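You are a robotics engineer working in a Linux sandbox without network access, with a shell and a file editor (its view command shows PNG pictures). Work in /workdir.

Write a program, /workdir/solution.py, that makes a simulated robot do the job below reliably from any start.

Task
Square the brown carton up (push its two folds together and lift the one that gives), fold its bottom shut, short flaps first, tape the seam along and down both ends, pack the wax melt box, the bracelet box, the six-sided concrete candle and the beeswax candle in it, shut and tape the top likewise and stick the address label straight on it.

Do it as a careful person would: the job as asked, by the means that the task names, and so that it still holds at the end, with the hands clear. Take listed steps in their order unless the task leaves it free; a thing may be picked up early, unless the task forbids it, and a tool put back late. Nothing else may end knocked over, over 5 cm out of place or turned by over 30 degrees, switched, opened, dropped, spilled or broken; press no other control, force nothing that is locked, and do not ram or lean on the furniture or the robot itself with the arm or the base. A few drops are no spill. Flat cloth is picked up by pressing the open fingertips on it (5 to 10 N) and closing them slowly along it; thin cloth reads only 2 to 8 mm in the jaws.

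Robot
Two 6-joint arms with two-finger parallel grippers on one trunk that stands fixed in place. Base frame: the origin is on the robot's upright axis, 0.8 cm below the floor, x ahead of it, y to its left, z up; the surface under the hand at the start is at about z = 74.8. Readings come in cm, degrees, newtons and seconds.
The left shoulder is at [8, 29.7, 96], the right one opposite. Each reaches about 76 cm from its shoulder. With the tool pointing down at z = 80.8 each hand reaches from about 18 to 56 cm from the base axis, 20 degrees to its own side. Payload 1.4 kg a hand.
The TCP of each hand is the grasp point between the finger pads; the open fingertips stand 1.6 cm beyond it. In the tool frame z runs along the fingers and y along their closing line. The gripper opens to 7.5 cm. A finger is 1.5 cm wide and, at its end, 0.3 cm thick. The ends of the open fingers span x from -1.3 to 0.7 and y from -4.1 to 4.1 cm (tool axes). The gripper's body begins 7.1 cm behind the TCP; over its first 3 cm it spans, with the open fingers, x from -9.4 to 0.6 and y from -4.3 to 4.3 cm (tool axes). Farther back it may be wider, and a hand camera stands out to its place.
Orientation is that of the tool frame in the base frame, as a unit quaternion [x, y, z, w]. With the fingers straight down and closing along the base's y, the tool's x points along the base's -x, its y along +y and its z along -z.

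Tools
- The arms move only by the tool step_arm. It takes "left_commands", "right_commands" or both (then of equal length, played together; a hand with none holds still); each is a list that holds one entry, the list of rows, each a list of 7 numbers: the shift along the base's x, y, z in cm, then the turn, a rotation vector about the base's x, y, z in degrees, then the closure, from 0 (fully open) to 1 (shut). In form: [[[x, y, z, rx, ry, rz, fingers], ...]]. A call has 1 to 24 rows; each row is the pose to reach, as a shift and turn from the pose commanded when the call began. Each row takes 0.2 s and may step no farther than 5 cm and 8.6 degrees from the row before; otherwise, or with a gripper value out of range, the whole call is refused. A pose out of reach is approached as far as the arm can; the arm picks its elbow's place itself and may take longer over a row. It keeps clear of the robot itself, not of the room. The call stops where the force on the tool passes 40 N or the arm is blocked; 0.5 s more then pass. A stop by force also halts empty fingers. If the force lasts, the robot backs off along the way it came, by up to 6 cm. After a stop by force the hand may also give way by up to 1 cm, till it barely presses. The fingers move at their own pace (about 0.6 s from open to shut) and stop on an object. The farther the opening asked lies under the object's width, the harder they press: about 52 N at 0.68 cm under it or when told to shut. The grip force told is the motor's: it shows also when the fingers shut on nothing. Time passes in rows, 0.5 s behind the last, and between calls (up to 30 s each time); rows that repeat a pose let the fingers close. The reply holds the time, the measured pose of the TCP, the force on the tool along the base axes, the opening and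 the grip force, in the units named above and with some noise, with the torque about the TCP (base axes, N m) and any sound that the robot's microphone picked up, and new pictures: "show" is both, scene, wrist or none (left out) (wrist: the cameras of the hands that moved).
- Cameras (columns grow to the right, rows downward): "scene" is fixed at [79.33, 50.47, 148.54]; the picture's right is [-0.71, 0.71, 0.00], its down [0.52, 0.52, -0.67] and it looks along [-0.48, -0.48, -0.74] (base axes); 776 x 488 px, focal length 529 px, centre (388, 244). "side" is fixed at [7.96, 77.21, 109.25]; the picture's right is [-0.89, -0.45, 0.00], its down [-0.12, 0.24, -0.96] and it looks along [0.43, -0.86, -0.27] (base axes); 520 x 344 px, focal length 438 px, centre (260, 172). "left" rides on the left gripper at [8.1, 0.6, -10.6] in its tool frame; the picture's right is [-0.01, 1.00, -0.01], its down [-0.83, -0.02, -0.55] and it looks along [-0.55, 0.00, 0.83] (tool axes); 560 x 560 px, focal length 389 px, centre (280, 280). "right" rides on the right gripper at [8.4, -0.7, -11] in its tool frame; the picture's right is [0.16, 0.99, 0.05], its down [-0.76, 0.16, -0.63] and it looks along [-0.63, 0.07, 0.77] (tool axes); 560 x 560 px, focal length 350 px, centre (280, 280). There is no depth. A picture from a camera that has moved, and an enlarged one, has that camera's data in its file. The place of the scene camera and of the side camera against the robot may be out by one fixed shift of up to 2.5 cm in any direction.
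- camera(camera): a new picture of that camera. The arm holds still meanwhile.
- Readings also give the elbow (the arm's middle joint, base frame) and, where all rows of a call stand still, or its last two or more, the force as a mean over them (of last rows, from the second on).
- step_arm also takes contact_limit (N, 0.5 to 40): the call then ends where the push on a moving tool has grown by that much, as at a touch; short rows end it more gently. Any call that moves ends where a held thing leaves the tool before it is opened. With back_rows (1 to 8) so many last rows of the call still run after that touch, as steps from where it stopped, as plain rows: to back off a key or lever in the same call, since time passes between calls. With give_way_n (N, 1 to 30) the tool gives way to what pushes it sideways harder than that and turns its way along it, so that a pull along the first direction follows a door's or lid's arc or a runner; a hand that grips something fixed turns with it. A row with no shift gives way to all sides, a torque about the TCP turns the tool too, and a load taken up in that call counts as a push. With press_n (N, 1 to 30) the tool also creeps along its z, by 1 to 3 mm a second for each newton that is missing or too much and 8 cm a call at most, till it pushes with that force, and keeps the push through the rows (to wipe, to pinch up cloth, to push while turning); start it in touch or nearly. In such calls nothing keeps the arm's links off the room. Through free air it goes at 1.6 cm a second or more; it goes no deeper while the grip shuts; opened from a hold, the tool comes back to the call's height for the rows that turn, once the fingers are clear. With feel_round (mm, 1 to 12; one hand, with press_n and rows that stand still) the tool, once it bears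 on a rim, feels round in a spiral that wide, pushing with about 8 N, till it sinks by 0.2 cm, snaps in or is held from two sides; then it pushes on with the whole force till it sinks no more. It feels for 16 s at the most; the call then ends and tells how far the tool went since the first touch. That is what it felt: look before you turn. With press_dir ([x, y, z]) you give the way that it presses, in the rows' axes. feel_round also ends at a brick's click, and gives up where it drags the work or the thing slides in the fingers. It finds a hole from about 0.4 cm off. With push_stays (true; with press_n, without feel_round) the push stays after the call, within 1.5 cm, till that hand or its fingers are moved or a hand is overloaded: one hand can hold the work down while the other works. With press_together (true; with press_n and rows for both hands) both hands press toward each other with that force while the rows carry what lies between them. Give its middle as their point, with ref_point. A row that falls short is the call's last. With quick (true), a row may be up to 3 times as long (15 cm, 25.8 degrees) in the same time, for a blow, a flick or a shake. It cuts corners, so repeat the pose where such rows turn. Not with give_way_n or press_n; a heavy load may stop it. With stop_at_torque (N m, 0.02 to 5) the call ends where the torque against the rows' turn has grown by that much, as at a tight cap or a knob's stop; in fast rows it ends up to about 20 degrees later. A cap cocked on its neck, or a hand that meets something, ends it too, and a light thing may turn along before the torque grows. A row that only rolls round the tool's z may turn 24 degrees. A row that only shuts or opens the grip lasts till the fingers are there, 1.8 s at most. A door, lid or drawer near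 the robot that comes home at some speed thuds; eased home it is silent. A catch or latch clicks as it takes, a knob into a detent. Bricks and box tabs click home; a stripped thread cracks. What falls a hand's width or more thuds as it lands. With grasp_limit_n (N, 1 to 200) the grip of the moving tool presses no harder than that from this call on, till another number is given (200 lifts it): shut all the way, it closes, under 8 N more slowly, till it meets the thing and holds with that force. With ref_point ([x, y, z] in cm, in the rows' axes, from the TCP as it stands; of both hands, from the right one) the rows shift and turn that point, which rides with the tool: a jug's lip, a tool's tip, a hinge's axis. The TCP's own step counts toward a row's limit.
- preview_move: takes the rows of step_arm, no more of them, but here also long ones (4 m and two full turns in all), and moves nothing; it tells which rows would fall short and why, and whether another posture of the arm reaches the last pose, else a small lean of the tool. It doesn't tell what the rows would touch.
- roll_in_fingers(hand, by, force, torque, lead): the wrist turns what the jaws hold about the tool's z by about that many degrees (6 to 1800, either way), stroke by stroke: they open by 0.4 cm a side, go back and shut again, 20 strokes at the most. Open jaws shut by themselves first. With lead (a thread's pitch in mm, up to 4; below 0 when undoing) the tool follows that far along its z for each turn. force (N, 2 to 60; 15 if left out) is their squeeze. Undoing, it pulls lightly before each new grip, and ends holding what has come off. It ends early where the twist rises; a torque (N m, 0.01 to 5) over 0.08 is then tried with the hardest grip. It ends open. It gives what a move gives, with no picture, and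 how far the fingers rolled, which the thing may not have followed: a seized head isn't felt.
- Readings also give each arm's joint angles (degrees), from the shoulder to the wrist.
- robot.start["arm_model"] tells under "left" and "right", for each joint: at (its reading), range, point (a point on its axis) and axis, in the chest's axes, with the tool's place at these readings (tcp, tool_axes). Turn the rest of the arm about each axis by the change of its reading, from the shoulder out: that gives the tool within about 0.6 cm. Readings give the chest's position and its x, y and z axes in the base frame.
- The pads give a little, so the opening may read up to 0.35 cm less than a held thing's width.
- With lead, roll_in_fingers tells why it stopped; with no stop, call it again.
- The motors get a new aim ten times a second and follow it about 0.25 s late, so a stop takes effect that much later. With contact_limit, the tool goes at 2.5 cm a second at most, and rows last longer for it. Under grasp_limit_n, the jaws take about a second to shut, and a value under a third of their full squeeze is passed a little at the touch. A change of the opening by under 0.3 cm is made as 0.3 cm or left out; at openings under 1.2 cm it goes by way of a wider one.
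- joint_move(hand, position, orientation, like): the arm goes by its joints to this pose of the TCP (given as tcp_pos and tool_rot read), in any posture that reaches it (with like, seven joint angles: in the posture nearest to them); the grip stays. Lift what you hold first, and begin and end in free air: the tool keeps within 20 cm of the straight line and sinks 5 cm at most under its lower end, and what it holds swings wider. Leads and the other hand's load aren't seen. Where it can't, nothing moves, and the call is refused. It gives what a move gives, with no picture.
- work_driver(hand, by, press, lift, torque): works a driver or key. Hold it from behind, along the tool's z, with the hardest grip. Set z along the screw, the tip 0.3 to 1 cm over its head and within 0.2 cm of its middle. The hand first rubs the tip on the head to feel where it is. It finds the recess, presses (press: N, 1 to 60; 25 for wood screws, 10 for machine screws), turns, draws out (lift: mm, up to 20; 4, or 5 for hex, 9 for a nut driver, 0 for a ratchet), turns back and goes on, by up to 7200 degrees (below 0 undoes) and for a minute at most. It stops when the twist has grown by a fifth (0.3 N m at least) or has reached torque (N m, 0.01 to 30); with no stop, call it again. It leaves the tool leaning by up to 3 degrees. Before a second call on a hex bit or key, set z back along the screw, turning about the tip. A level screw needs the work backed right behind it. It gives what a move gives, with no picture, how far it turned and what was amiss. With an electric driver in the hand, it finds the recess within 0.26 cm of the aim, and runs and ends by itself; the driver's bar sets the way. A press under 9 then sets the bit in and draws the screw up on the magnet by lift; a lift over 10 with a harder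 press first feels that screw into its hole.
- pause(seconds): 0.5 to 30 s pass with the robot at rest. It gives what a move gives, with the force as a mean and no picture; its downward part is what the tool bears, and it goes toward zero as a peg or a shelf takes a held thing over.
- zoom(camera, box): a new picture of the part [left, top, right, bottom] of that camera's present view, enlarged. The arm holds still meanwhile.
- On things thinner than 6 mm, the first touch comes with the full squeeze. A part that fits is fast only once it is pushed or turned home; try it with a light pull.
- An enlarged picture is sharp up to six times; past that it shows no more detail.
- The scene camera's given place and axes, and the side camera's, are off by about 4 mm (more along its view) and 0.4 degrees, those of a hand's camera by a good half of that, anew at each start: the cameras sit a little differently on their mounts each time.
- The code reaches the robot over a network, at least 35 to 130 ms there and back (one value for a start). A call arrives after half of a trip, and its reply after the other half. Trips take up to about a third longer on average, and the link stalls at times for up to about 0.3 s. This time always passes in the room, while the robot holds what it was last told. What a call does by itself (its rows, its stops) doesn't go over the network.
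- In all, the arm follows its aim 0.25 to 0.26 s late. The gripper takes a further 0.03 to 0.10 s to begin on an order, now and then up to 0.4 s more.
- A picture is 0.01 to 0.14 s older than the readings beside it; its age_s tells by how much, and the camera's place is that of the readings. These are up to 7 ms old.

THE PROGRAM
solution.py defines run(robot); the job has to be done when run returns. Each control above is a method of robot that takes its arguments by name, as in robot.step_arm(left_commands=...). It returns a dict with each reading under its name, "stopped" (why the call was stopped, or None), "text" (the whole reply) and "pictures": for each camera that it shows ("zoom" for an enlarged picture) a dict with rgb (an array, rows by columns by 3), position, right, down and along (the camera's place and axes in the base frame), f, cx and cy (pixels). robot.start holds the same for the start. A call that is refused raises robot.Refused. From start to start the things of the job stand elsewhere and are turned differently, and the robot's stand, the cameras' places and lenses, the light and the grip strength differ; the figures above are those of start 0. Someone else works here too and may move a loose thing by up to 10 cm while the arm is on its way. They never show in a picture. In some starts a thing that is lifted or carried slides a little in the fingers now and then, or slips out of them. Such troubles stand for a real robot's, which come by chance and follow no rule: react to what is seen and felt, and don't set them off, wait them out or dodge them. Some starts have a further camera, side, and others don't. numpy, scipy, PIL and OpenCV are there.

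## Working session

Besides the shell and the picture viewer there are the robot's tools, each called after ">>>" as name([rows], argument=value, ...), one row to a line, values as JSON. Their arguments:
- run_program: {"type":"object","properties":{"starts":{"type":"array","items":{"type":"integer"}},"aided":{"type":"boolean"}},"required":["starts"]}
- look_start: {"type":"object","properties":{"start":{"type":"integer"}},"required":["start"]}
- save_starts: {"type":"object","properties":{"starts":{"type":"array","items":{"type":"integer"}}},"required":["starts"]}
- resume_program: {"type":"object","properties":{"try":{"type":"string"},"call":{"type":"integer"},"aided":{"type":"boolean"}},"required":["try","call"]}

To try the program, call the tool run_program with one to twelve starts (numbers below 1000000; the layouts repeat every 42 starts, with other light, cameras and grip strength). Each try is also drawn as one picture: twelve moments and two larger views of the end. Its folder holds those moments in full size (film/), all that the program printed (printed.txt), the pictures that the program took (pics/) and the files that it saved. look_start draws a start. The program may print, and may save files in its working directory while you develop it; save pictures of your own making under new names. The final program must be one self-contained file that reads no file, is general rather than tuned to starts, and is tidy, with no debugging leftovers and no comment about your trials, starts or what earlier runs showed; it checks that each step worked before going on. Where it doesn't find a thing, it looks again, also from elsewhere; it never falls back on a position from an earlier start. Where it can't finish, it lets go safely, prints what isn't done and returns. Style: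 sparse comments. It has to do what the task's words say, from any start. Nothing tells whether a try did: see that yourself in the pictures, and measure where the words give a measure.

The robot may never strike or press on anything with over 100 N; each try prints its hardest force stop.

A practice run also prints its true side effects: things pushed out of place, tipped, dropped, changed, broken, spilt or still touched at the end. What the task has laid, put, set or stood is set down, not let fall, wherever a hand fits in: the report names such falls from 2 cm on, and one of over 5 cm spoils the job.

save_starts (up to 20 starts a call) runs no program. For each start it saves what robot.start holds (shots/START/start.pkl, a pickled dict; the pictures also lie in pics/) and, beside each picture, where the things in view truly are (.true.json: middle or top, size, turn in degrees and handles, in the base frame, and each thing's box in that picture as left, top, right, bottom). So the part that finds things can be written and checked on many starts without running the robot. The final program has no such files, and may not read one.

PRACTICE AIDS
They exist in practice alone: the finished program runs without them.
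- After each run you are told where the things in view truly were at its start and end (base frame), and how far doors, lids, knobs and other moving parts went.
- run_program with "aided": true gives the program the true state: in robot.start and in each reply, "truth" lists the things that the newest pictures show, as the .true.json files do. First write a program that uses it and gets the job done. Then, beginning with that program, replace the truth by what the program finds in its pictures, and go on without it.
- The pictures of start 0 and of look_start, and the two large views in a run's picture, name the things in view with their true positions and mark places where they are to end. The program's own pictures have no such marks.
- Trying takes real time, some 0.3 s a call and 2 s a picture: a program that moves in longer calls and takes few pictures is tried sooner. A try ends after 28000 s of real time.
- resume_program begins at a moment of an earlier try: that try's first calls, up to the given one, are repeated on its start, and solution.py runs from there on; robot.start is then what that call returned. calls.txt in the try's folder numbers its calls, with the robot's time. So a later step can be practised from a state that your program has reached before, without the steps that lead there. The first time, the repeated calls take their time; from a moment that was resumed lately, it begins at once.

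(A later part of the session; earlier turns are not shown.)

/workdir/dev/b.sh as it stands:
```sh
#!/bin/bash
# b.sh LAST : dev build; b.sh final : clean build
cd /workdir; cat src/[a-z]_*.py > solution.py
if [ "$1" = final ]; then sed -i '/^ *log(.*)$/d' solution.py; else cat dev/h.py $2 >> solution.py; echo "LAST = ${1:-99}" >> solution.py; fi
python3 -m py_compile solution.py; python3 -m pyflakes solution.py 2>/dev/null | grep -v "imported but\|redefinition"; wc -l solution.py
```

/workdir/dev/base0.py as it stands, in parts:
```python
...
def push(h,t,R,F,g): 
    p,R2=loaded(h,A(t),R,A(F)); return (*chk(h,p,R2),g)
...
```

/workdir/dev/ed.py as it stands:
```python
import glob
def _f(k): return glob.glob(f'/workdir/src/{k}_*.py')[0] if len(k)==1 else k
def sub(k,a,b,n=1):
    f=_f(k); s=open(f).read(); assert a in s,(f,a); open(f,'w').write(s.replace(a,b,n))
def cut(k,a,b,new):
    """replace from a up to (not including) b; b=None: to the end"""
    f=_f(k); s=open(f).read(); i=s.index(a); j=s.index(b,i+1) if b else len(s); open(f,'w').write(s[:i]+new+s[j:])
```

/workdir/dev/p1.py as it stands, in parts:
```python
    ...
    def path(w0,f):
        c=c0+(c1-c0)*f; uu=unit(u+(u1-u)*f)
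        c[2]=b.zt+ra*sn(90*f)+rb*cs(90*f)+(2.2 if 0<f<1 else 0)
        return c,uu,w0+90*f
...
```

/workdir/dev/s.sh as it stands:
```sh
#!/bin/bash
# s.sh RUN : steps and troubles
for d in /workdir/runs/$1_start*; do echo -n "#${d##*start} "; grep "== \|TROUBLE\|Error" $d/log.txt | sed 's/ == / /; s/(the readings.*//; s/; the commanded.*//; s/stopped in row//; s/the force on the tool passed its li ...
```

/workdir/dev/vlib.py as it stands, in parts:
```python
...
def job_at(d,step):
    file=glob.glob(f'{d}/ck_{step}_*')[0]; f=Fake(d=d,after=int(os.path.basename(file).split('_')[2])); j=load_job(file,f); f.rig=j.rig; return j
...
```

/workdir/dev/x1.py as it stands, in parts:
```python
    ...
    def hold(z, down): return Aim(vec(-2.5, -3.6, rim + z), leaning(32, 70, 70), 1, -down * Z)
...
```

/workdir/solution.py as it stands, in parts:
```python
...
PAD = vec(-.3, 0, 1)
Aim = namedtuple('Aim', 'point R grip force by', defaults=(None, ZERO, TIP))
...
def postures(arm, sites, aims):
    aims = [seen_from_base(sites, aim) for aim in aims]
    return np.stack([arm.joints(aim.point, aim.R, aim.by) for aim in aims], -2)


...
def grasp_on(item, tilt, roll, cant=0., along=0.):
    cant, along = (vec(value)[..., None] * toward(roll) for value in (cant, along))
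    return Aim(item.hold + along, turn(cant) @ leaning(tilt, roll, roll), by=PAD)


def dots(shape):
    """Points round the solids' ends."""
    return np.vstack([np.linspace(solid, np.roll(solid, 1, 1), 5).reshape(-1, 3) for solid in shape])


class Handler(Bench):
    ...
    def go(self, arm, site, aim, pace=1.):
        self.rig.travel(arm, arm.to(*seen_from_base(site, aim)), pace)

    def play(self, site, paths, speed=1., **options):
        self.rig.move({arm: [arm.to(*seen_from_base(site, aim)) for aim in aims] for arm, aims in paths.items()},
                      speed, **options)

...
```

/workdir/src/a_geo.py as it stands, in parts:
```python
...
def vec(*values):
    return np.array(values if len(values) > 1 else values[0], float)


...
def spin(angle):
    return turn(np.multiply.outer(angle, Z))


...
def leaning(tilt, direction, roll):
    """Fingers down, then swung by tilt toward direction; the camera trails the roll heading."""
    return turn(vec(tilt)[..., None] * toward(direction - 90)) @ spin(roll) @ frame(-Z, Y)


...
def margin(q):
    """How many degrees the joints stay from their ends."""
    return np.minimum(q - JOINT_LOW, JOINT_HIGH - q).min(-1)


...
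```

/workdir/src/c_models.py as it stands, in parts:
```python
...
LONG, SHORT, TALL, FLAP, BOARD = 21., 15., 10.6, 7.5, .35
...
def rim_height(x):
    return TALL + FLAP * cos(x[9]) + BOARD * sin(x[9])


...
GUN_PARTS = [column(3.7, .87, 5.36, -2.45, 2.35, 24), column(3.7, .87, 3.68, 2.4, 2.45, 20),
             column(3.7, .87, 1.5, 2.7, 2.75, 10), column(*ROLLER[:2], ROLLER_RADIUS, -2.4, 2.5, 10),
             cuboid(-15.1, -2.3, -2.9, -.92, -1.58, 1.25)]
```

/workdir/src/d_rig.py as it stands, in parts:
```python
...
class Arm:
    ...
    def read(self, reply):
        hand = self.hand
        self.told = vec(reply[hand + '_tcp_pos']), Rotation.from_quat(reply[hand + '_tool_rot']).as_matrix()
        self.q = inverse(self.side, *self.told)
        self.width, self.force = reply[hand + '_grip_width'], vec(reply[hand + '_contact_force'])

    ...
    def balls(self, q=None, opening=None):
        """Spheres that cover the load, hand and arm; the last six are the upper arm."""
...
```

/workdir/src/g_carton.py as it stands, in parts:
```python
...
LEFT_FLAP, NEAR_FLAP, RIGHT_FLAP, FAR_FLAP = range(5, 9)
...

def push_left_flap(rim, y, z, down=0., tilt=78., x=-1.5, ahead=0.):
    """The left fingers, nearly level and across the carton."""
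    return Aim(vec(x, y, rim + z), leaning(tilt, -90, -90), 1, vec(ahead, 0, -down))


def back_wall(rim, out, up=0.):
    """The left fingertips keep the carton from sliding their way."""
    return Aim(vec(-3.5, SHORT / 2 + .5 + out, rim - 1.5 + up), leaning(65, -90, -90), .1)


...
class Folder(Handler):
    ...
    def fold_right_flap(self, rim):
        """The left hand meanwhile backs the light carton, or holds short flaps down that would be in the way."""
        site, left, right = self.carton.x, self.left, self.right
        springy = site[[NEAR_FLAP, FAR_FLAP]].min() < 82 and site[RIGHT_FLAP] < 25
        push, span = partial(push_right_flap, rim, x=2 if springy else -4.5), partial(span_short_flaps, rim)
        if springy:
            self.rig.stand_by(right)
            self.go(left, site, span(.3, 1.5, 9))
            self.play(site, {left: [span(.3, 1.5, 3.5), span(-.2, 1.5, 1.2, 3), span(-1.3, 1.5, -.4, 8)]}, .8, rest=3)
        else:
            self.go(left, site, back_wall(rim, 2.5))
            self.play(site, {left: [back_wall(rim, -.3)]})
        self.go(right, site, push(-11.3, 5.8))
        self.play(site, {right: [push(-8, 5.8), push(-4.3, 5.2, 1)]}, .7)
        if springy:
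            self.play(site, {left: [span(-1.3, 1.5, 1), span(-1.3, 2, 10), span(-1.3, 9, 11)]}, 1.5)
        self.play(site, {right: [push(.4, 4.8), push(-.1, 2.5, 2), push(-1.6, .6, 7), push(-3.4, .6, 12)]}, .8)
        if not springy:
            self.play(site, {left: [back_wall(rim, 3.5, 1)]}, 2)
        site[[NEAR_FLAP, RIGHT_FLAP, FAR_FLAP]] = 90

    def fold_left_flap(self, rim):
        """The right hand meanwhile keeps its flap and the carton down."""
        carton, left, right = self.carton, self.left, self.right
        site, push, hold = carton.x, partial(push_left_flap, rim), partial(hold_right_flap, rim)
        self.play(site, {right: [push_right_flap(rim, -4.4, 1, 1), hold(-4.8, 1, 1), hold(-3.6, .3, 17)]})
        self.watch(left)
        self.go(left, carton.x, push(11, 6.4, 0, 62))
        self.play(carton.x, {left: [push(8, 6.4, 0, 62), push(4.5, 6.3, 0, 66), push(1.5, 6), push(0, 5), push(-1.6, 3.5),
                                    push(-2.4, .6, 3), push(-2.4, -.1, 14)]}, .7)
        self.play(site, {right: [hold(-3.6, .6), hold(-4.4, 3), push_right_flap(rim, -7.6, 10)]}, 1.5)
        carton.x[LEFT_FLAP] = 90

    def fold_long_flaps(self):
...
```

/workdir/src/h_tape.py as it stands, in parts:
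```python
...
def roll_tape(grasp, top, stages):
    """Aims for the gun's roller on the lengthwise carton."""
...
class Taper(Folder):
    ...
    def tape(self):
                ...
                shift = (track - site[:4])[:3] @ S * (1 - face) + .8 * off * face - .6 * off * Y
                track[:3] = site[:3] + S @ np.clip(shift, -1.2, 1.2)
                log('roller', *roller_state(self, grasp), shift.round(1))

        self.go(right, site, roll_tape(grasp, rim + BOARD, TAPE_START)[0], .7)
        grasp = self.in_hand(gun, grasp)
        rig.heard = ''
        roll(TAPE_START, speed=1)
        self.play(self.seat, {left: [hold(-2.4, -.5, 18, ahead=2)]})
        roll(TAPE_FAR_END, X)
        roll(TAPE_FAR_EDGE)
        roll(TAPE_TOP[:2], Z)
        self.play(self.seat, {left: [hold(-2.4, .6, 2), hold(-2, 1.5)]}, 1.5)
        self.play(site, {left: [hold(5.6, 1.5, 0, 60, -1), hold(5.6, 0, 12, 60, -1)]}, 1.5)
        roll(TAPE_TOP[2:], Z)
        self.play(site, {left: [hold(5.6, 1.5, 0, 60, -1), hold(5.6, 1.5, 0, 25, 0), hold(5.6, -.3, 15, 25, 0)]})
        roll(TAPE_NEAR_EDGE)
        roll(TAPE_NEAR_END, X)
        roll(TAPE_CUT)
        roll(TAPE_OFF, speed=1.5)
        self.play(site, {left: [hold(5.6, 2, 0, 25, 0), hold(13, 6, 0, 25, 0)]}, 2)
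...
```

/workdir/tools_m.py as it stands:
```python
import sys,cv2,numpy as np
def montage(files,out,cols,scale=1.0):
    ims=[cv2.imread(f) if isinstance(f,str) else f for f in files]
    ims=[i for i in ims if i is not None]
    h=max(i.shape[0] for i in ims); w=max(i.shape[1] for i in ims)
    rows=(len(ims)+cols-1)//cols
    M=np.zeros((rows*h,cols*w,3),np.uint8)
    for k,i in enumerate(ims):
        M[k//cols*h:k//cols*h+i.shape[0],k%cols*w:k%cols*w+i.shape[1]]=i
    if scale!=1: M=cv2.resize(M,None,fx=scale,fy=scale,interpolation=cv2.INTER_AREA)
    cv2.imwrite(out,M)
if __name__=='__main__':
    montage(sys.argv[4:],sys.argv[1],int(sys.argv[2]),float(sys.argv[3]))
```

```bash
cd /workdir; cat > /tmp/g.py <<'EOF'
exec(open('dev/vlib.py').read())
j=job_at('runs/068_start9',6); site=j.carton.x; rim=rim_height(site); S=spin(site[3]); o=site[:3]+rim*Z
grasp=grasp_on(j.gun,43,0)
j.right.load=(dots(GUN_PARTS)-grasp.point)@grasp.R+PAD
def G(l,r):
    ql,qr=postures(j.left,site,[l])[0],postures(j.right,site,[r])[0]
    (c1,r1),(c2,r2)=j.left.balls(ql,0),j.right.balls(qr,2); g=cdist(c1,c2)-r2-r1[:,None]; out=''; n=len(j.right.load)
    for sl in (slice(0,n),slice(n,None)):
        a,b=np.unravel_index(g[:,sl].argmin(),g[:,sl].shape)
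        out+=' %.1f %s %s'%(g[:,sl].min(),((c1[a]-o)@S).round(1),((c2[sl][b]-o)@S).round(1))
    return out
for x in (10.3,8.6,7.5,6):
    print(x,G(push_left_flap(rim+.1,-2.4,.5),roll_tape(grasp,rim+BOARD,[(x,1.2,45)])[0]))
for x,p in ((8.6,45),(5.5,44),(2,43),(-2,40),(-5.5,33),(-9,27)):
    print(x,G(push_left_flap(rim+.1,5.6,.3,0,60,-1),roll_tape(grasp,rim+BOARD,[(x,1.2,p)])[0]))
EOF
python3 /tmp/g.py; grep "tape:\|fold_left_flap" runs/068_start9/log.txt | cut -c1-150; grep "tape:\|fold_left_flap" runs/068_start4/log.txt | cut -c1-150
```

```text
10.3  0.4 [ 1.2  4.  10.5] [ 2.2  2.5 11.1] 4.5 [-0.6  4.  10.5] [-1.4  0.9 15.9]
8.6  0.1 [ 1.2  4.  10.5] [ 1.   2.5 10.2] 4.5 [-2.4  4.  10.5] [-3.1  0.9 15.9]
7.5  -0.1 [-0.4  2.2  8.7] [0.5 2.5 9.3] 4.5 [-4.2  4.  10.5] [-4.2  0.9 15.9]
6  -0.8 [-0.4  2.2  8.7] [-0.2  2.4  8.7] 4.7 [-4.2  4.  10.5] [-5.7  0.9 15.9]
8.6  4.0 [0.2 7.5 9.6] [ 1.   2.5 10.2] 6.6 [-3.7  8.6 11.8] [-3.9  1.9 16.7]
5.5  3.9 [-2.2  7.5  9.6] [-2.1  2.4  9.8] 7.2 [-3.7  8.6 11.8] [-7.2  1.9 16.5]
2  3.1 [-0.7  5.3  1.5] [0.8 2.4 1.7] 8.9 [-3.7  8.6 11.8] [-8.5  0.9 17.4]
-2  2.7 [-0.7  5.3  1.5] [-0.8  2.4  1.5] 11.5 [-3.7  8.6 11.8] [-13.3   0.9  16.8]
-5.5  4.0 [-1.2  5.3  1.5] [-4.3  2.4  1.6] 15.4 [-3.7  8.6 11.8] [-18.6   0.9  15.3]
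-9  6.8 [-1.5  5.9  3. ] [-7.8  2.4  1.7] 19.6 [-3.7  8.6 11.8] [-23.5   0.9  13.9]
182 384s   fold_left_flap:1584 R[44.8 -6.6 92.7] F[-3 -4 24] w0.00 m14  C[43.0, 5.6, 87.6] y-148 t90 w90/90 B93,94,20,90 T-,-,3,-1 
186 391s   fold_left_flap:1586 L[39.7  7.1 99.2] F[0 0 3] w0.00 m26  C[43.0, 5.6, 87.6] y-148 t90 w90/90 B93,94,20,90 T-,-0,-,-1 
188 401s   fold_left_flap:1587 L[46.9 -4.4 92.6] F[-1  2 16] w0.00 m25 gap1.0 C[43.0, 5.5, 87.6] y-148 t90 w90/90 B102,104,87,91 T-,-0,-,-0 
189 404s   fold_left_flap:1589 R[ 46.3 -10.6 102.5] F[4 0 0] w0.00 m10  C[43.1, 5.5, 87.6] y-148 t90 w90/90 B102,103,87,91 T-,-0,-,0 
201 426s   tape:1658 R[ 47.4   0.8 110.4] F[ 0 -1 -3] w2.18 m25  C[43.1, 5.4, 87.6] y-148 t90 w90/90 B101,103,87,91 T-,-0,-,0 
207 432s   tape:1662 L[47.  -4.2 91.9] F[ 1 -1 20] w0.00 m25  C[43.1, 5.4, 87.6] y-148 t90 w90/90 B101,103,87,91 T-,-0,-,1 
216 448s   tape:1666 L[45.4 -4.9 93.8] F[-1 -8 -7] w0.00 m28 gap0.6 C[43.1, 5.4, 87.6] y-148 t90 w90/90 B101,103,91,91 T-,-0,-,1 
217 451s   tape:1667 L[43.6  2.5 92.9] F[ 0 -1 15] w0.00 m27  C[43.1, 5.4, 87.6] y-148 t90 w90/90 B99,100,91,91 T-,-0,2,- rip
223 467s   tape:1669 L[43.8  3.4 92.2] F[-1  0 26] w0.00 m29  C[43.3, 5.1, 87.6] y-148 t90 w90/90 B99,100,91,91 T-,-0,-1,- 
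234 488s   tape:1674 L[40.5  9.5 98.8] F[ 6 -3  2] w0.00 m23  C[43.4, 5.2, 87.6] y-147 t90 w90/90 B98,99,91,91 T1,-,-0,- 
224 449s   fold_left_flap:1584 R[46.2 -6.5 91.6] F[ 0 -4 25] w0.00 m11  C[44.2, 6.0, 86.2] y-147 t90 w-/90 B93,94,20,90 T-,0,5,-3 
228 456s   fold_left_flap:1586 L[40.7  7.8 97.9] F[ 0 -1  2] w0.00 m21  C[44.2, 6.0, 86.2] y-147 t90 w90/90 B93,94,20,90 T-,0,-,-3 
230 466s   fold_left_flap:1587 L[48.  -3.7 91.3] F[-2  0 16] w0.00 m25 gap1.8 C[44.4, 5.7, 86.2] y-147 t90 w90/90 B100,101,88,91 T-,-,4,-0 
231 469s   fold_left_flap:1589 R[ 47.8 -10.8 101.3] F[10  0  3] w0.00 m7  C[44.4, 5.7, 86.2] y-147 t90 w90/90 B100,101,88,91 T-,-,4,-0 
244 499s   tape:1658 R[ 48.5   1.2 109.2] F[ 3  0 -2] w2.18 m20  C[44.4, 5.6, 86.2] y-147 t90 w90/90 B100,101,88,91 T-,-,-,0 
250 505s   tape:1662 L[48.  -3.5 90.6] F[ 2 -2 21] w0.00 m26  C[44.4, 5.6, 86.2] y-147 t90 w90/90 B100,101,88,91 T-,-,-,0 
259 520s   tape:1666 L[47.9 -3.2 93. ] F[ 4 -3 -2] w0.00 m29 gap-0.0 C[44.4, 5.7, 86.2] y-147 t90 w90/90 B100,100,90,91 T-,-,-,-0 
260 523s   tape:1667 L[44.6  2.9 91.7] F[-1  0 14] w0.00 m27  C[44.4, 5.7, 86.2] y-147 t90 w90/90 B99,100,90,91 T-,-,4,- 
266 539s   tape:1669 L[44.6  3.9 90.9] F[-1  1 26] w0.00 m30  C[44.7, 5.3, 86.2] y-147 t90 w90/90 B99,99,90,91 T-,-,0,- 
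277 559s   tape:1674 L[41.4  9.9 97.5] F[ 6 -4  2] w0.00 m27  C[44.8, 5.3, 86.2] y-147 t90 w90/90 B97,98,90,91 T-,-,0,- 
```

```bash
cd /workdir; cat > /tmp/e.py <<'EOF'
import sys; sys.path.insert(0,'dev')
from ed import *
cut('g', 'def push_left_flap', 'def back_wall', '''def push_left_flap(rim, y, z, down=0., tilt=78., x=-1.5, ahead=0., roll=0.):
    """The left fingers, nearly level and across the carton."""
    return Aim(vec(x, y, rim + z), leaning(tilt, -90, -90) @ spin(roll), 1, vec(ahead, 0, -down))


''')
EOF
python3 /tmp/e.py; dev/b.sh 99; sed -i '/^for x in (10.3/,$d' /tmp/g.py; cat >> /tmp/g.py <<'EOF'
for roll in (-20,15,25):
  for x in (10.3,8.6,7):
    a=push_left_flap(rim+.1,-2.4,.5,roll=roll)
    print(roll,x,margin(postures(j.left,site,[a])).round(),G(a,roll_tape(grasp,rim+BOARD,[(x,1.2,45)])[0]))
EOF
python3 /tmp/g.py
```

```text
2022 solution.py
-20 10.3 [30.]  0.3 [2.2 4.1 9.7] [ 2.7  2.5 10.2] 4.1 [-1.2  3.9 10.9] [-1.4  0.9 15.9]
-20 8.6 [30.]  -0.3 [2.  2.4 7.9] [2.4 2.5 8.7] 4.4 [-1.2  3.9 10.9] [-3.1  0.9 15.9]
-20 7 [30.]  -1.0 [2.  2.4 7.9] [2.1 2.5 8.1] 5.1 [-1.2  3.9 10.9] [-4.7  0.9 15.9]
15 10.3 [27.]  1.9 [-1.1  3.9 10.9] [ 1.9  2.5 11.7] 4.1 [-1.1  3.9 10.9] [-1.4  0.9 15.9]
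15 8.6 [27.]  0.6 [-1.1  3.9 10.9] [ 0.4  2.5 11.4] 4.4 [-1.1  3.9 10.9] [-3.1  0.9 15.9]
15 7 [27.]  -0.1 [-1.1  3.9 10.9] [-1.1  2.5 11.1] 4.8 [-2.8  4.  10.5] [-4.7  0.9 15.9]
25 10.3 [26.]  3.3 [-1.5  4.4  8.7] [ 2.5  2.5 10.4] 4.3 [-2.6  3.9 10.9] [-1.4  0.9 15.9]
25 8.6 [26.]  1.8 [-2.6  3.9 10.9] [ 0.2  2.5 11.7] 4.2 [-2.6  3.9 10.9] [-3.1  0.9 15.9]
25 7 [26.]  0.6 [-2.6  3.9 10.9] [-1.2  2.5 11.4] 4.5 [-2.6  3.9 10.9] [-4.7  0.9 15.9]
```

```bash
cd /workdir; cat > /tmp/e.py <<'EOF'
import sys; sys.path.insert(0,'dev')
from ed import *
sub('g', '''        carton.x[LEFT_FLAP] = 90
''', '''        self.play(carton.x, {left: [push(-2.4, -.1, 14, roll=28)]})
        carton.x[LEFT_FLAP] = 90
''')
sub('h', 'hold(-2.4, -.5, 18, ahead=2)', 'hold(-2.4, -.5, 18, ahead=2, roll=28)')
sub('h', '[hold(-2.4, .6, 2), hold(-2, 1.5)]', '[hold(-2.4, .6, 2, roll=28), hold(-1, 1.5, roll=28)]')
sub('g', 'self.go(right, site, push(-11.3, 5.8))', 'self.go(right, site, push(-10.8, 5.8))')
EOF
python3 /tmp/e.py; dev/b.sh 99
```

```text
2023 solution.py
```

>>> run_program(starts=[3,7,9,12,15], aided=true)

```text
start 3: the program ran to its end; ended at 1020 s after 505 calls; force stops 1, the hardest at 40 N; side effects: parcel carton back top is still touched; picture: runs/069_start3/film.png
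truly, at the start (base frame, cm): brown carton middle [47.7, -0.6, 75.1], turned -71.0 degrees; wax melt box middle [69.7, 29.7, 76.1], turned -103.0 degrees; brown carton inside top [43.3, -2.1, 82.8], turned -71.0 degrees; bracelet box middle [57.2, 24.9, 76.3], turned -77.0 degrees; six-sided concrete candle middle [45.3, 20.7, 77.1], turned 20.0 degrees; beeswax candle middle [41.3, 43.5, 78.8], turned 4.0 degrees; address label middle [72.1, -48.9, 82.4], turned -95.0 degrees; brown carton left bottom flap middle [38.5, -0.5, 75.8], turned to 0.0 degrees (shut 90.0, open 0.0); brown carton front bottom flap middle [39.1, -3.5, 75.1], turned to 0.0 degrees (shut 90.0, open 0.0); brown carton back bottom flap middle [43.9, -17.7, 76.0], turned to 0.3 degrees (shut 90.0, open 0.0); brown carton left wall middle [46.8, 2.3, 75.8], turned to 2.0 degrees (shut 90.0, open 0.0); brown carton right bottom flap middle [45.2, -20.4, 75.3], turned to -0.0 degrees (shut 90.0, open 0.0); brown carton left top flap middle [55.1, 5.1, 75.8], turned to 0.0 degrees (shut 90.0, open 0.0); brown carton back wall middle [52.5, -14.8, 76.0], turned to 178.0 degrees (shut 90.0, open 0.0); brown carton front top flap middle [56.4, 2.4, 75.1], turned to 0.0 degrees (shut 90.0, open 0.0); brown carton back top flap middle [61.2, -11.8, 76.0], turned to 0.0 degrees (shut 90.0, open 0.0)
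truly, at the end (base frame, cm): brown carton middle [52.0, 4.8, 80.4], turned 33.0 degrees; wax melt box middle [61.6, 0.5, 76.9], turned -147.0 degrees; brown carton inside top [56.2, -1.6, 75.7], turned 33.0 degrees; bracelet box middle [61.8, 0.3, 79.5], turned 31.0 degrees; six-sided concrete candle middle [50.9, -5.5, 77.8], turned 59.0 degrees; beeswax candle middle [54.8, -0.9, 79.2], turned 39.0 degrees; address label middle [72.1, -48.9, 82.4], turned -95.0 degrees; brown carton back top flap middle [60.3, -7.8, 89.5], turned to 4.2 degrees (shut 90.0, open 0.0); brown carton left top flap middle [49.9, -5.8, 87.5], turned to 54.3 degrees (shut 90.0, open 0.0); brown carton back wall middle [60.5, -8.0, 80.4], turned to 90.0 degrees (shut 90.0, open 0.0); brown carton right top flap middle [62.7, 2.7, 87.7], turned to 51.9 degrees (shut 90.0, open 0.0); brown carton left wall middle [47.3, -7.5, 80.4], turned to 90.0 degrees (shut 90.0, open 0.0); brown carton back bottom flap middle [58.4, -4.8, 75.1], turned to 90.0 degrees (shut 90.0, open 0.0); brown carton front top flap middle [52.1, 4.8, 89.5], turned to 1.1 degrees (shut 90.0, open 0.0); brown carton left bottom flap middle [50.5, -5.4, 75.5], turned to 89.7 degrees (shut 90.0, open 0.0); brown carton right wall middle [65.2, 4.3, 80.4], turned to 90.0 degrees (shut 90.0, open 0.0)
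truly, parts that move: brown carton left bottom flap turns from 90 (shut) to 0 (open) degrees: 0 at the start, 0 to 151.4 on the way, 89.7 at the end; brown carton front bottom flap turns from 90 (shut) to 0 (open) degrees: 0 at the start, -1.5 to 90.5 on the way, 90.1 at the end; brown carton back bottom flap turns from 90 (shut) to 0 (open) degrees: 0.3 at the start, -13.5 to 90.9 on the way, 90 at the end; brown carton left wall turns from 90 (shut) to 0 (open) degrees: 2 at the start, 2 to 131.4 on the way, 90 at the end; brown carton right bottom flap turns from 90 (shut) to 0 (open) degrees: -0 at the start, -0 to 153.9 on the way, 89.8 at the end; brown carton left top flap turns from 90 (shut) to 0 (open) degrees: 0 at the start, -112.4 to 100.6 on the way, 54.3 at the end; brown carton back wall turns from 90 (shut) to 0 (open) degrees: 178 at the start, 48.6 to 178 on the way, 90 at the end; brown carton front top flap turns from 90 (shut) to 0 (open) degrees: 0 at the start, -2.5 to 5.2 on the way, 1.1 at the end
FAILED 11 fold_long_flaps Failed('the carton is not in the fingers')
cpu 73 s, 346 MB

start 7: the program ran to its end; ended at 1028 s after 508 calls; force stops 1, the hardest at 40 N; side effects: parcel carton back top is still touched; picture: runs/069_start7/film.png
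truly, at the start (base frame, cm): wax melt box middle [49.4, 15.3, 74.8], turned -158.0 degrees; brown carton inside top [36.6, -6.2, 81.3], turned -97.0 degrees; bracelet box middle [58.8, 25.4, 75.0], turned -169.0 degrees; six-sided concrete candle middle [41.3, 35.5, 75.6], turned 102.0 degrees; beeswax candle middle [34.5, 12.2, 77.2], turned 71.0 degrees; address label middle [30.6, -59.2, 81.0], turned -122.0 degrees; brown carton back bottom flap middle [30.3, -20.6, 74.6], turned to 0.0 degrees (shut 90.0, open 0.0); brown carton right bottom flap middle [30.3, -23.6, 73.9], turned to -0.0 degrees (shut 90.0, open 0.0); brown carton front bottom flap middle [32.2, -5.7, 73.7], turned to 0.0 degrees (shut 90.0, open 0.0); brown carton back wall middle [39.3, -21.7, 74.6], turned to 178.0 degrees (shut 90.0, open 0.0); brown carton left bottom flap middle [33.0, -2.8, 74.3], turned to 0.0 degrees (shut 90.0, open 0.0); brown carton right wall middle [39.0, -24.7, 73.9], turned to 2.0 degrees (shut 90.0, open 0.0); brown carton left wall middle [41.6, -3.9, 74.3], turned to 2.0 degrees (shut 90.0, open 0.0); brown carton back top flap middle [48.4, -22.9, 74.6], turned to 0.0 degrees (shut 90.0, open 0.0); brown carton front top flap middle [50.3, -8.0, 73.7], turned to 0.0 degrees (shut 90.0, open 0.0); brown carton left top flap middle [50.3, -5.0, 74.3], turned to 0.0 degrees (shut 90.0, open 0.0)
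truly, at the end (base frame, cm): brown carton middle [48.7, 6.1, 79.0], turned 12.0 degrees; wax melt box middle [55.7, -0.5, 75.5], turned 12.0 degrees; brown carton inside top [50.3, -1.4, 74.3], turned 12.0 degrees; bracelet box middle [55.9, -0.3, 78.4], turned -168.0 degrees; six-sided concrete candle middle [43.2, -2.4, 76.3], turned 43.0 degrees; beeswax candle middle [49.2, -1.6, 77.7], turned 85.0 degrees; address label middle [30.6, -59.2, 81.0], turned -122.0 degrees; brown carton back top flap middle [51.8, -8.7, 88.1], turned to 4.6 degrees (shut 90.0, open 0.0); brown carton back wall middle [51.9, -9.0, 79.0], turned to 90.0 degrees (shut 90.0, open 0.0); brown carton right top flap middle [57.7, 0.1, 86.1], turned to 55.3 degrees (shut 90.0, open 0.0); brown carton left top flap middle [43.0, -3.0, 85.9], turned to 57.9 degrees (shut 90.0, open 0.0); brown carton back bottom flap middle [51.1, -5.2, 73.7], turned to 90.1 degrees (shut 90.0, open 0.0); brown carton right wall middle [60.8, 0.7, 79.0], turned to 90.0 degrees (shut 90.0, open 0.0); brown carton front top flap middle [48.7, 6.0, 88.1], turned to 1.5 degrees (shut 90.0, open 0.0); brown carton left wall middle [39.8, -3.6, 79.0], turned to 90.0 degrees (shut 90.0, open 0.0); brown carton right bottom flap middle [57.0, 0.0, 74.0], turned to 89.8 degrees (shut 90.0, open 0.0)
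truly, parts that move: brown carton back bottom flap turns from 90 (shut) to 0 (open) degrees: 0 at the start, -13.1 to 91 on the way, 90.1 at the end; brown carton right bottom flap turns from 90 (shut) to 0 (open) degrees: -0 at the start, -0.1 to 155 on the way, 89.8 at the end; brown carton front bottom flap turns from 90 (shut) to 0 (open) degrees: 0 at the start, -0.1 to 90.7 on the way, 90.1 at the end; brown carton back wall turns from 90 (shut) to 0 (open) degrees: 178 at the start, 45.8 to 178 on the way, 90 at the end; brown carton left bottom flap turns from 90 (shut) to 0 (open) degrees: 0 at the start, 0 to 149.6 on the way, 89.8 at the end; brown carton right wall turns from 90 (shut) to 0 (open) degrees: 2 at the start, 2 to 134.2 on the way, 90 at the end; brown carton left wall turns from 90 (shut) to 0 (open) degrees: 2 at the start, 2 to 134.2 on the way, 90 at the end; brown carton back top flap turns from 90 (shut) to 0 (open) degrees: 0 at the start, -2.8 to 12.2 on the way, 4.6 at the end
FAILED 11 fold_long_flaps Failed('the carton is not in the fingers')
cpu 65 s, 346 MB

start 9: the program ran to its end; ended at 879 s after 441 calls; force stops 0; side effects: none; picture: runs/069_start9/film.png
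truly, at the start (base frame, cm): brown carton middle [43.0, 7.0, 74.9], turned -70.0 degrees; wax melt box middle [62.6, 1.8, 76.1], turned -70.0 degrees; brown carton inside top [38.5, 5.4, 82.6], turned -70.0 degrees; bracelet box middle [53.8, 33.3, 76.3], turned 1.0 degrees; six-sided concrete candle middle [37.2, 28.0, 76.9], turned -33.0 degrees; beeswax candle middle [49.3, 48.1, 78.5], turned -72.0 degrees; address label middle [59.9, -46.1, 82.2], turned -49.0 degrees; brown carton back bottom flap middle [39.5, -10.2, 75.8], turned to 0.0 degrees (shut 90.0, open 0.0); brown carton front bottom flap middle [34.4, 3.9, 74.9], turned to 0.0 degrees (shut 90.0, open 0.0); brown carton left bottom flap middle [33.7, 6.8, 75.5], turned to 0.0 degrees (shut 90.0, open 0.0); brown carton right bottom flap middle [40.9, -12.9, 75.1], turned to -0.0 degrees (shut 90.0, open 0.0); brown carton back wall middle [48.1, -7.1, 75.8], turned to 178.0 degrees (shut 90.0, open 0.0); brown carton left wall middle [41.9, 9.8, 75.5], turned to 2.0 degrees (shut 90.0, open 0.0); red tape gun middle [50.5, -25.9, 77.6], turned 37.0 degrees; brown carton back top flap middle [56.7, -4.0, 75.8], turned to 0.0 degrees (shut 90.0, open 0.0); brown carton front top flap middle [51.6, 10.1, 74.9], turned to 0.0 degrees (shut 90.0, open 0.0)
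truly, at the end (base frame, cm): brown carton middle [32.5, 13.0, 80.2], turned 74.0 degrees; wax melt box middle [41.2, 16.2, 76.8], turned 74.0 degrees; brown carton inside top [39.9, 10.9, 75.5], turned 74.0 degrees; bracelet box middle [41.2, 16.3, 79.7], turned -106.0 degrees; six-sided concrete candle middle [37.2, 28.0, 76.9], turned -33.0 degrees; beeswax candle middle [49.3, 48.1, 78.5], turned -72.0 degrees; address label middle [59.9, -46.1, 82.2], turned -49.0 degrees; brown carton right top flap middle [43.7, 24.6, 86.9], turned to -62.2 degrees (shut 90.0, open 0.0); brown carton right wall middle [42.8, 21.3, 80.2], turned to 88.9 degrees (shut 90.0, open 0.0); brown carton right bottom flap middle [41.9, 17.7, 75.3], turned to 90.1 degrees (shut 90.0, open 0.0); brown carton front top flap middle [32.5, 13.0, 89.3], turned to 0.2 degrees (shut 90.0, open 0.0); brown carton front bottom flap middle [36.2, 12.0, 74.9], turned to 90.3 degrees (shut 90.0, open 0.0); brown carton back bottom flap middle [43.7, 10.1, 74.9], turned to 90.4 degrees (shut 90.0, open 0.0); brown carton back wall middle [47.4, 9.1, 80.2], turned to 91.1 degrees (shut 90.0, open 0.0); brown carton back top flap middle [47.3, 9.1, 89.3], turned to 0.3 degrees (shut 90.0, open 0.0); brown carton left bottom flap middle [38.0, 4.5, 75.3], turned to 90.8 degrees (shut 90.0, open 0.0)
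truly, parts that move: brown carton back bottom flap turns from 90 (shut) to 0 (open) degrees: 0 at the start, -12.7 to 91 on the way, 90.4 at the end; brown carton front bottom flap turns from 90 (shut) to 0 (open) degrees: 0 at the start, -0.2 to 90.7 on the way, 90.3 at the end; brown carton left bottom flap turns from 90 (shut) to 0 (open) degrees: 0 at the start, 0 to 149.4 on the way, 90.8 at the end; brown carton right bottom flap turns from 90 (shut) to 0 (open) degrees: -0 at the start, -0 to 156 on the way, 90.1 at the end; brown carton back wall turns from 90 (shut) to 0 (open) degrees: 178 at the start, 45 to 178 on the way, 91.1 at the end; brown carton left wall turns from 90 (shut) to 0 (open) degrees: 2 at the start, 2 to 135 on the way, 88.9 at the end; brown carton back top flap turns from 90 (shut) to 0 (open) degrees: 0 at the start, -2.3 to 5.9 on the way, 0.3 at the end; brown carton front top flap turns from 90 (shut) to 0 (open) degrees: 0 at the start, -3.2 to 4.4 on the way, 0.2 at the end
FAILED 9 pack Failed('the concrete candle could not be picked up')
cpu 68 s, 347 MB

start 12: the program ran to its end; ended at 930 s after 462 calls; force stops 1, the hardest at 40 N; side effects: none; picture: runs/069_start12/film.png
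truly, at the start (base frame, cm): brown carton middle [50.4, 17.7, 74.2], turned -124.0 degrees; wax melt box middle [55.1, 44.9, 75.3], turned -83.0 degrees; brown carton inside top [46.5, 20.3, 81.8], turned -124.0 degrees; bracelet box middle [67.8, 42.5, 75.5], turned -145.0 degrees; six-sided concrete candle middle [68.4, 34.1, 76.1], turned 65.0 degrees; beeswax candle middle [48.0, 52.2, 77.8], turned -32.0 degrees; address label middle [51.3, -36.8, 81.5], turned -96.0 degrees; brown carton right bottom flap middle [33.1, 7.5, 74.4], turned to -0.0 degrees (shut 90.0, open 0.0); brown carton back bottom flap middle [34.5, 10.3, 75.1], turned to 0.0 degrees (shut 90.0, open 0.0); brown carton right wall middle [40.4, 2.7, 74.4], turned to 2.0 degrees (shut 90.0, open 0.0); brown carton back wall middle [42.1, 5.2, 75.1], turned to 178.0 degrees (shut 90.0, open 0.0); brown carton left bottom flap middle [44.8, 25.0, 74.8], turned to 0.0 degrees (shut 90.0, open 0.0); brown carton right top flap middle [47.7, -2.2, 74.4], turned to -0.0 degrees (shut 90.0, open 0.0); brown carton front bottom flap middle [42.8, 22.7, 74.2], turned to 0.0 degrees (shut 90.0, open 0.0); brown carton back top flap middle [49.7, 0.1, 75.1], turned to 0.0 degrees (shut 90.0, open 0.0); red tape gun middle [45.5, -20.4, 76.9], turned 5.0 degrees
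truly, at the end (base frame, cm): brown carton middle [49.0, 3.7, 79.5], turned 17.0 degrees; wax melt box middle [56.8, -1.7, 76.0], turned -165.0 degrees; brown carton inside top [51.3, -3.7, 74.8], turned 17.0 degrees; bracelet box middle [56.4, -3.0, 78.8], turned 13.0 degrees; six-sided concrete candle middle [44.7, -5.8, 76.9], turned 157.0 degrees; beeswax candle middle [49.6, -3.1, 78.3], turned 173.0 degrees; address label middle [51.3, -36.8, 81.5], turned -96.0 degrees; brown carton front top flap middle [49.1, 3.6, 88.6], turned to 1.4 degrees (shut 90.0, open 0.0); brown carton right top flap middle [58.6, -1.5, 86.7], turned to 53.7 degrees (shut 90.0, open 0.0); brown carton left top flap middle [44.0, -5.9, 86.7], turned to 53.8 degrees (shut 90.0, open 0.0); brown carton back top flap middle [53.5, -11.0, 88.6], turned to 0.9 degrees (shut 90.0, open 0.0); brown carton right wall middle [61.5, -0.6, 79.5], turned to 89.9 degrees (shut 90.0, open 0.0); brown carton front bottom flap middle [50.2, 0.0, 74.2], turned to 90.1 degrees (shut 90.0, open 0.0); brown carton left wall middle [41.1, -6.8, 79.5], turned to 89.9 degrees (shut 90.0, open 0.0); brown carton right bottom flap middle [57.9, -1.7, 74.6], turned to 89.8 degrees (shut 90.0, open 0.0); brown carton back wall middle [53.5, -11.0, 79.5], turned to 90.1 degrees (shut 90.0, open 0.0)
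truly, parts that move: brown carton right bottom flap turns from 90 (shut) to 0 (open) degrees: -0 at the start, -0 to 152.7 on the way, 89.8 at the end; brown carton back bottom flap turns from 90 (shut) to 0 (open) degrees: 0 at the start, -12.7 to 91.1 on the way, 90.1 at the end; brown carton right wall turns from 90 (shut) to 0 (open) degrees: 2 at the start, 2 to 134 on the way, 89.9 at the end; brown carton back wall turns from 90 (shut) to 0 (open) degrees: 178 at the start, 46 to 178 on the way, 90.1 at the end; brown carton left bottom flap turns from 90 (shut) to 0 (open) degrees: 0 at the start, 0 to 152.6 on the way, 89.8 at the end; brown carton right top flap turns from 90 (shut) to 0 (open) degrees: -0 at the start, -116.4 to 101.2 on the way, 53.7 at the end; brown carton front bottom flap turns from 90 (shut) to 0 (open) degrees: 0 at the start, 0 to 90.8 on the way, 90.1 at the end; brown carton back top flap turns from 90 (shut) to 0 (open) degrees: 0 at the start, -2.2 to 11.5 on the way, 0.9 at the end
FAILED 11 fold_long_flaps Failed('no free way for the right arm')
cpu 66 s, 347 MB

start 15: the program ran to its end; ended at 475 s after 228 calls; force stops 0; side effects: none; picture: runs/069_start15/film.png
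truly, at the start (base frame, cm): brown carton middle [51.1, 15.2, 74.1], turned -73.0 degrees; wax melt box middle [33.6, 36.3, 75.4], turned -94.0 degrees; brown carton inside top [46.6, 13.8, 81.8], turned -73.0 degrees; bracelet box middle [51.5, 38.1, 75.6], turned 137.0 degrees; six-sided concrete candle middle [66.4, 19.9, 76.1], turned -38.0 degrees; beeswax candle middle [47.2, 49.0, 77.8], turned 78.0 degrees; address label middle [58.4, -37.7, 81.5], turned -79.0 degrees; brown carton back bottom flap middle [46.8, -1.8, 75.1], turned to 0.0 degrees (shut 90.0, open 0.0); brown carton right bottom flap middle [48.1, -4.6, 74.4], turned to -0.0 degrees (shut 90.0, open 0.0); brown carton front bottom flap middle [42.4, 12.5, 74.1], turned to 0.0 degrees (shut 90.0, open 0.0); brown carton left bottom flap middle [41.9, 15.5, 74.8], turned to 0.0 degrees (shut 90.0, open 0.0); brown carton back wall middle [55.6, 0.9, 75.1], turned to 178.0 degrees (shut 90.0, open 0.0); brown carton right wall middle [56.5, -2.0, 74.4], turned to 2.0 degrees (shut 90.0, open 0.0); brown carton left wall middle [50.2, 18.1, 74.8], turned to 2.0 degrees (shut 90.0, open 0.0); brown carton back top flap middle [64.3, 3.6, 75.1], turned to 0.0 degrees (shut 90.0, open 0.0)
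truly, at the end (base frame, cm): brown carton middle [44.8, 5.2, 86.9], turned -144.0 degrees; wax melt box middle [33.6, 36.3, 75.4], turned -94.0 degrees; brown carton inside top [49.3, -1.0, 91.6], turned -144.0 degrees; bracelet box middle [51.5, 38.1, 75.6], turned 137.0 degrees; six-sided concrete candle middle [66.4, 19.9, 76.1], turned -38.0 degrees; beeswax candle middle [47.2, 49.0, 77.8], turned 78.0 degrees; address label middle [58.4, -37.7, 81.5], turned -79.0 degrees; red tape gun middle [43.4, -36.3, 76.9], turned -75.0 degrees; brown carton front bottom flap middle [47.0, 2.1, 92.2], turned to 90.4 degrees (shut 90.0, open 0.0); brown carton left bottom flap middle [54.6, 3.0, 91.7], turned to 91.7 degrees (shut 90.0, open 0.0); brown carton right bottom flap middle [43.6, -5.2, 91.5], turned to 94.5 degrees (shut 90.0, open 0.0); brown carton back bottom flap middle [51.2, -4.4, 92.2], turned to 90.4 degrees (shut 90.0, open 0.0); brown carton right wall middle [40.4, -7.4, 86.9], turned to 88.1 degrees (shut 90.0, open 0.0); brown carton left wall middle [57.8, 5.1, 86.9], turned to 88.1 degrees (shut 90.0, open 0.0); label feeder middle [61.0, -37.3, 77.7], turned -79.0 degrees; brown carton front top flap middle [44.8, 5.2, 77.7], turned to 0.4 degrees (shut 90.0, open 0.0)
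truly, parts that move: brown carton back bottom flap turns from 90 (shut) to 0 (open) degrees: 0 at the start, -12.7 to 90.7 on the way, 90.4 at the end; brown carton right bottom flap turns from 90 (shut) to 0 (open) degrees: -0 at the start, -0.1 to 156.5 on the way, 94.5 at the end; brown carton front bottom flap turns from 90 (shut) to 0 (open) degrees: 0 at the start, -1.5 to 90.4 on the way, 90.4 at the end; brown carton left bottom flap turns from 90 (shut) to 0 (open) degrees: 0 at the start, 0 to 148 on the way, 91.7 at the end; brown carton back wall turns from 90 (shut) to 0 (open) degrees: 178 at the start, 48.5 to 178 on the way, 91.9 at the end; brown carton right wall turns from 90 (shut) to 0 (open) degrees: 2 at the start, 2 to 131.5 on the way, 88.1 at the end; brown carton left wall turns from 90 (shut) to 0 (open) degrees: 2 at the start, 2 to 131.5 on the way, 88.1 at the end; brown carton back top flap turns from 90 (shut) to 0 (open) degrees: 0 at the start, -1.2 to 7.9 on the way, 1.1 at the end
FAILED 6 tape Failed("right hand out of reach, approached as far as the arm can: row 1 (row 1: the arm can't take that pose from this posture; short by 0.0 cm and 3.0 degrees)")
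cpu 34 s, 346 MB
```

```bash
cd /workdir; dev/s.sh 069
```

```text
#12 0:0@0s 1:41@77s 2:56@100s 3:102@205s 4:114@236s 5:131@274s 6:171@365s 7:221@463s 8:241@511s 9:267@566s 10:403@790s 11:420@827s [448 900s !!TROUBLE  24 (left hand):  40 N ] [458 924s !!TROUBLE right hand out of reach, approached as far as the arm can: row 1 (row 1: joint 4, 6 at its end (1 is at the shoulder); short by 2.4 cm and 5.0 degrees)] [462 930s !!TROUBLE no free way for the right arm] 
#15 0:0@0s 1:41@77s 2:55@100s 3:112@222s 4:123@250s 5:140@289s 6:180@381s [228 475s !!TROUBLE right hand out of reach, approached as far as the arm can: row 1 (row 1: the arm can't take that pose from this posture; short by 0.0 cm and 3.0 degrees)] 
#3 0:0@0s 1:41@76s 2:80@134s 3:154@296s 4:167@326s 5:184@362s 6:224@454s 7:274@548s 8:293@593s 9:319@648s 10:422@841s 11:439@880s [466 951s !!TROUBLE  24 (left hand):  40 N ] [494 999s !!TROUBLE the carton is not in the fingers] [505 1020s !!TROUBLE the carton is not in the fingers] 
#7 0:0@0s 1:41@74s 2:92@157s 3:166@312s 4:178@341s 5:195@378s 6:235@473s 7:285@574s 8:304@620s 9:330@674s 10:431@844s 11:458@907s [485 981s !!TROUBLE  24 (left hand):  40 N ] [497 1007s !!TROUBLE the carton is not in the fingers] [508 1028s !!TROUBLE the carton is not in the fingers] 
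#9 0:0@0s 1:41@81s 2:80@146s 3:125@252s 4:137@284s 5:154@323s 6:194@415s 7:243@507s 8:263@556s 9:289@611s [362 741s !!TROUBLE the concrete candle could not be picked up] [401 810s !!TROUBLE the concrete candle could not be picked up] [441 879s !!TROUBLE the concrete candle could not be picked up] 
```

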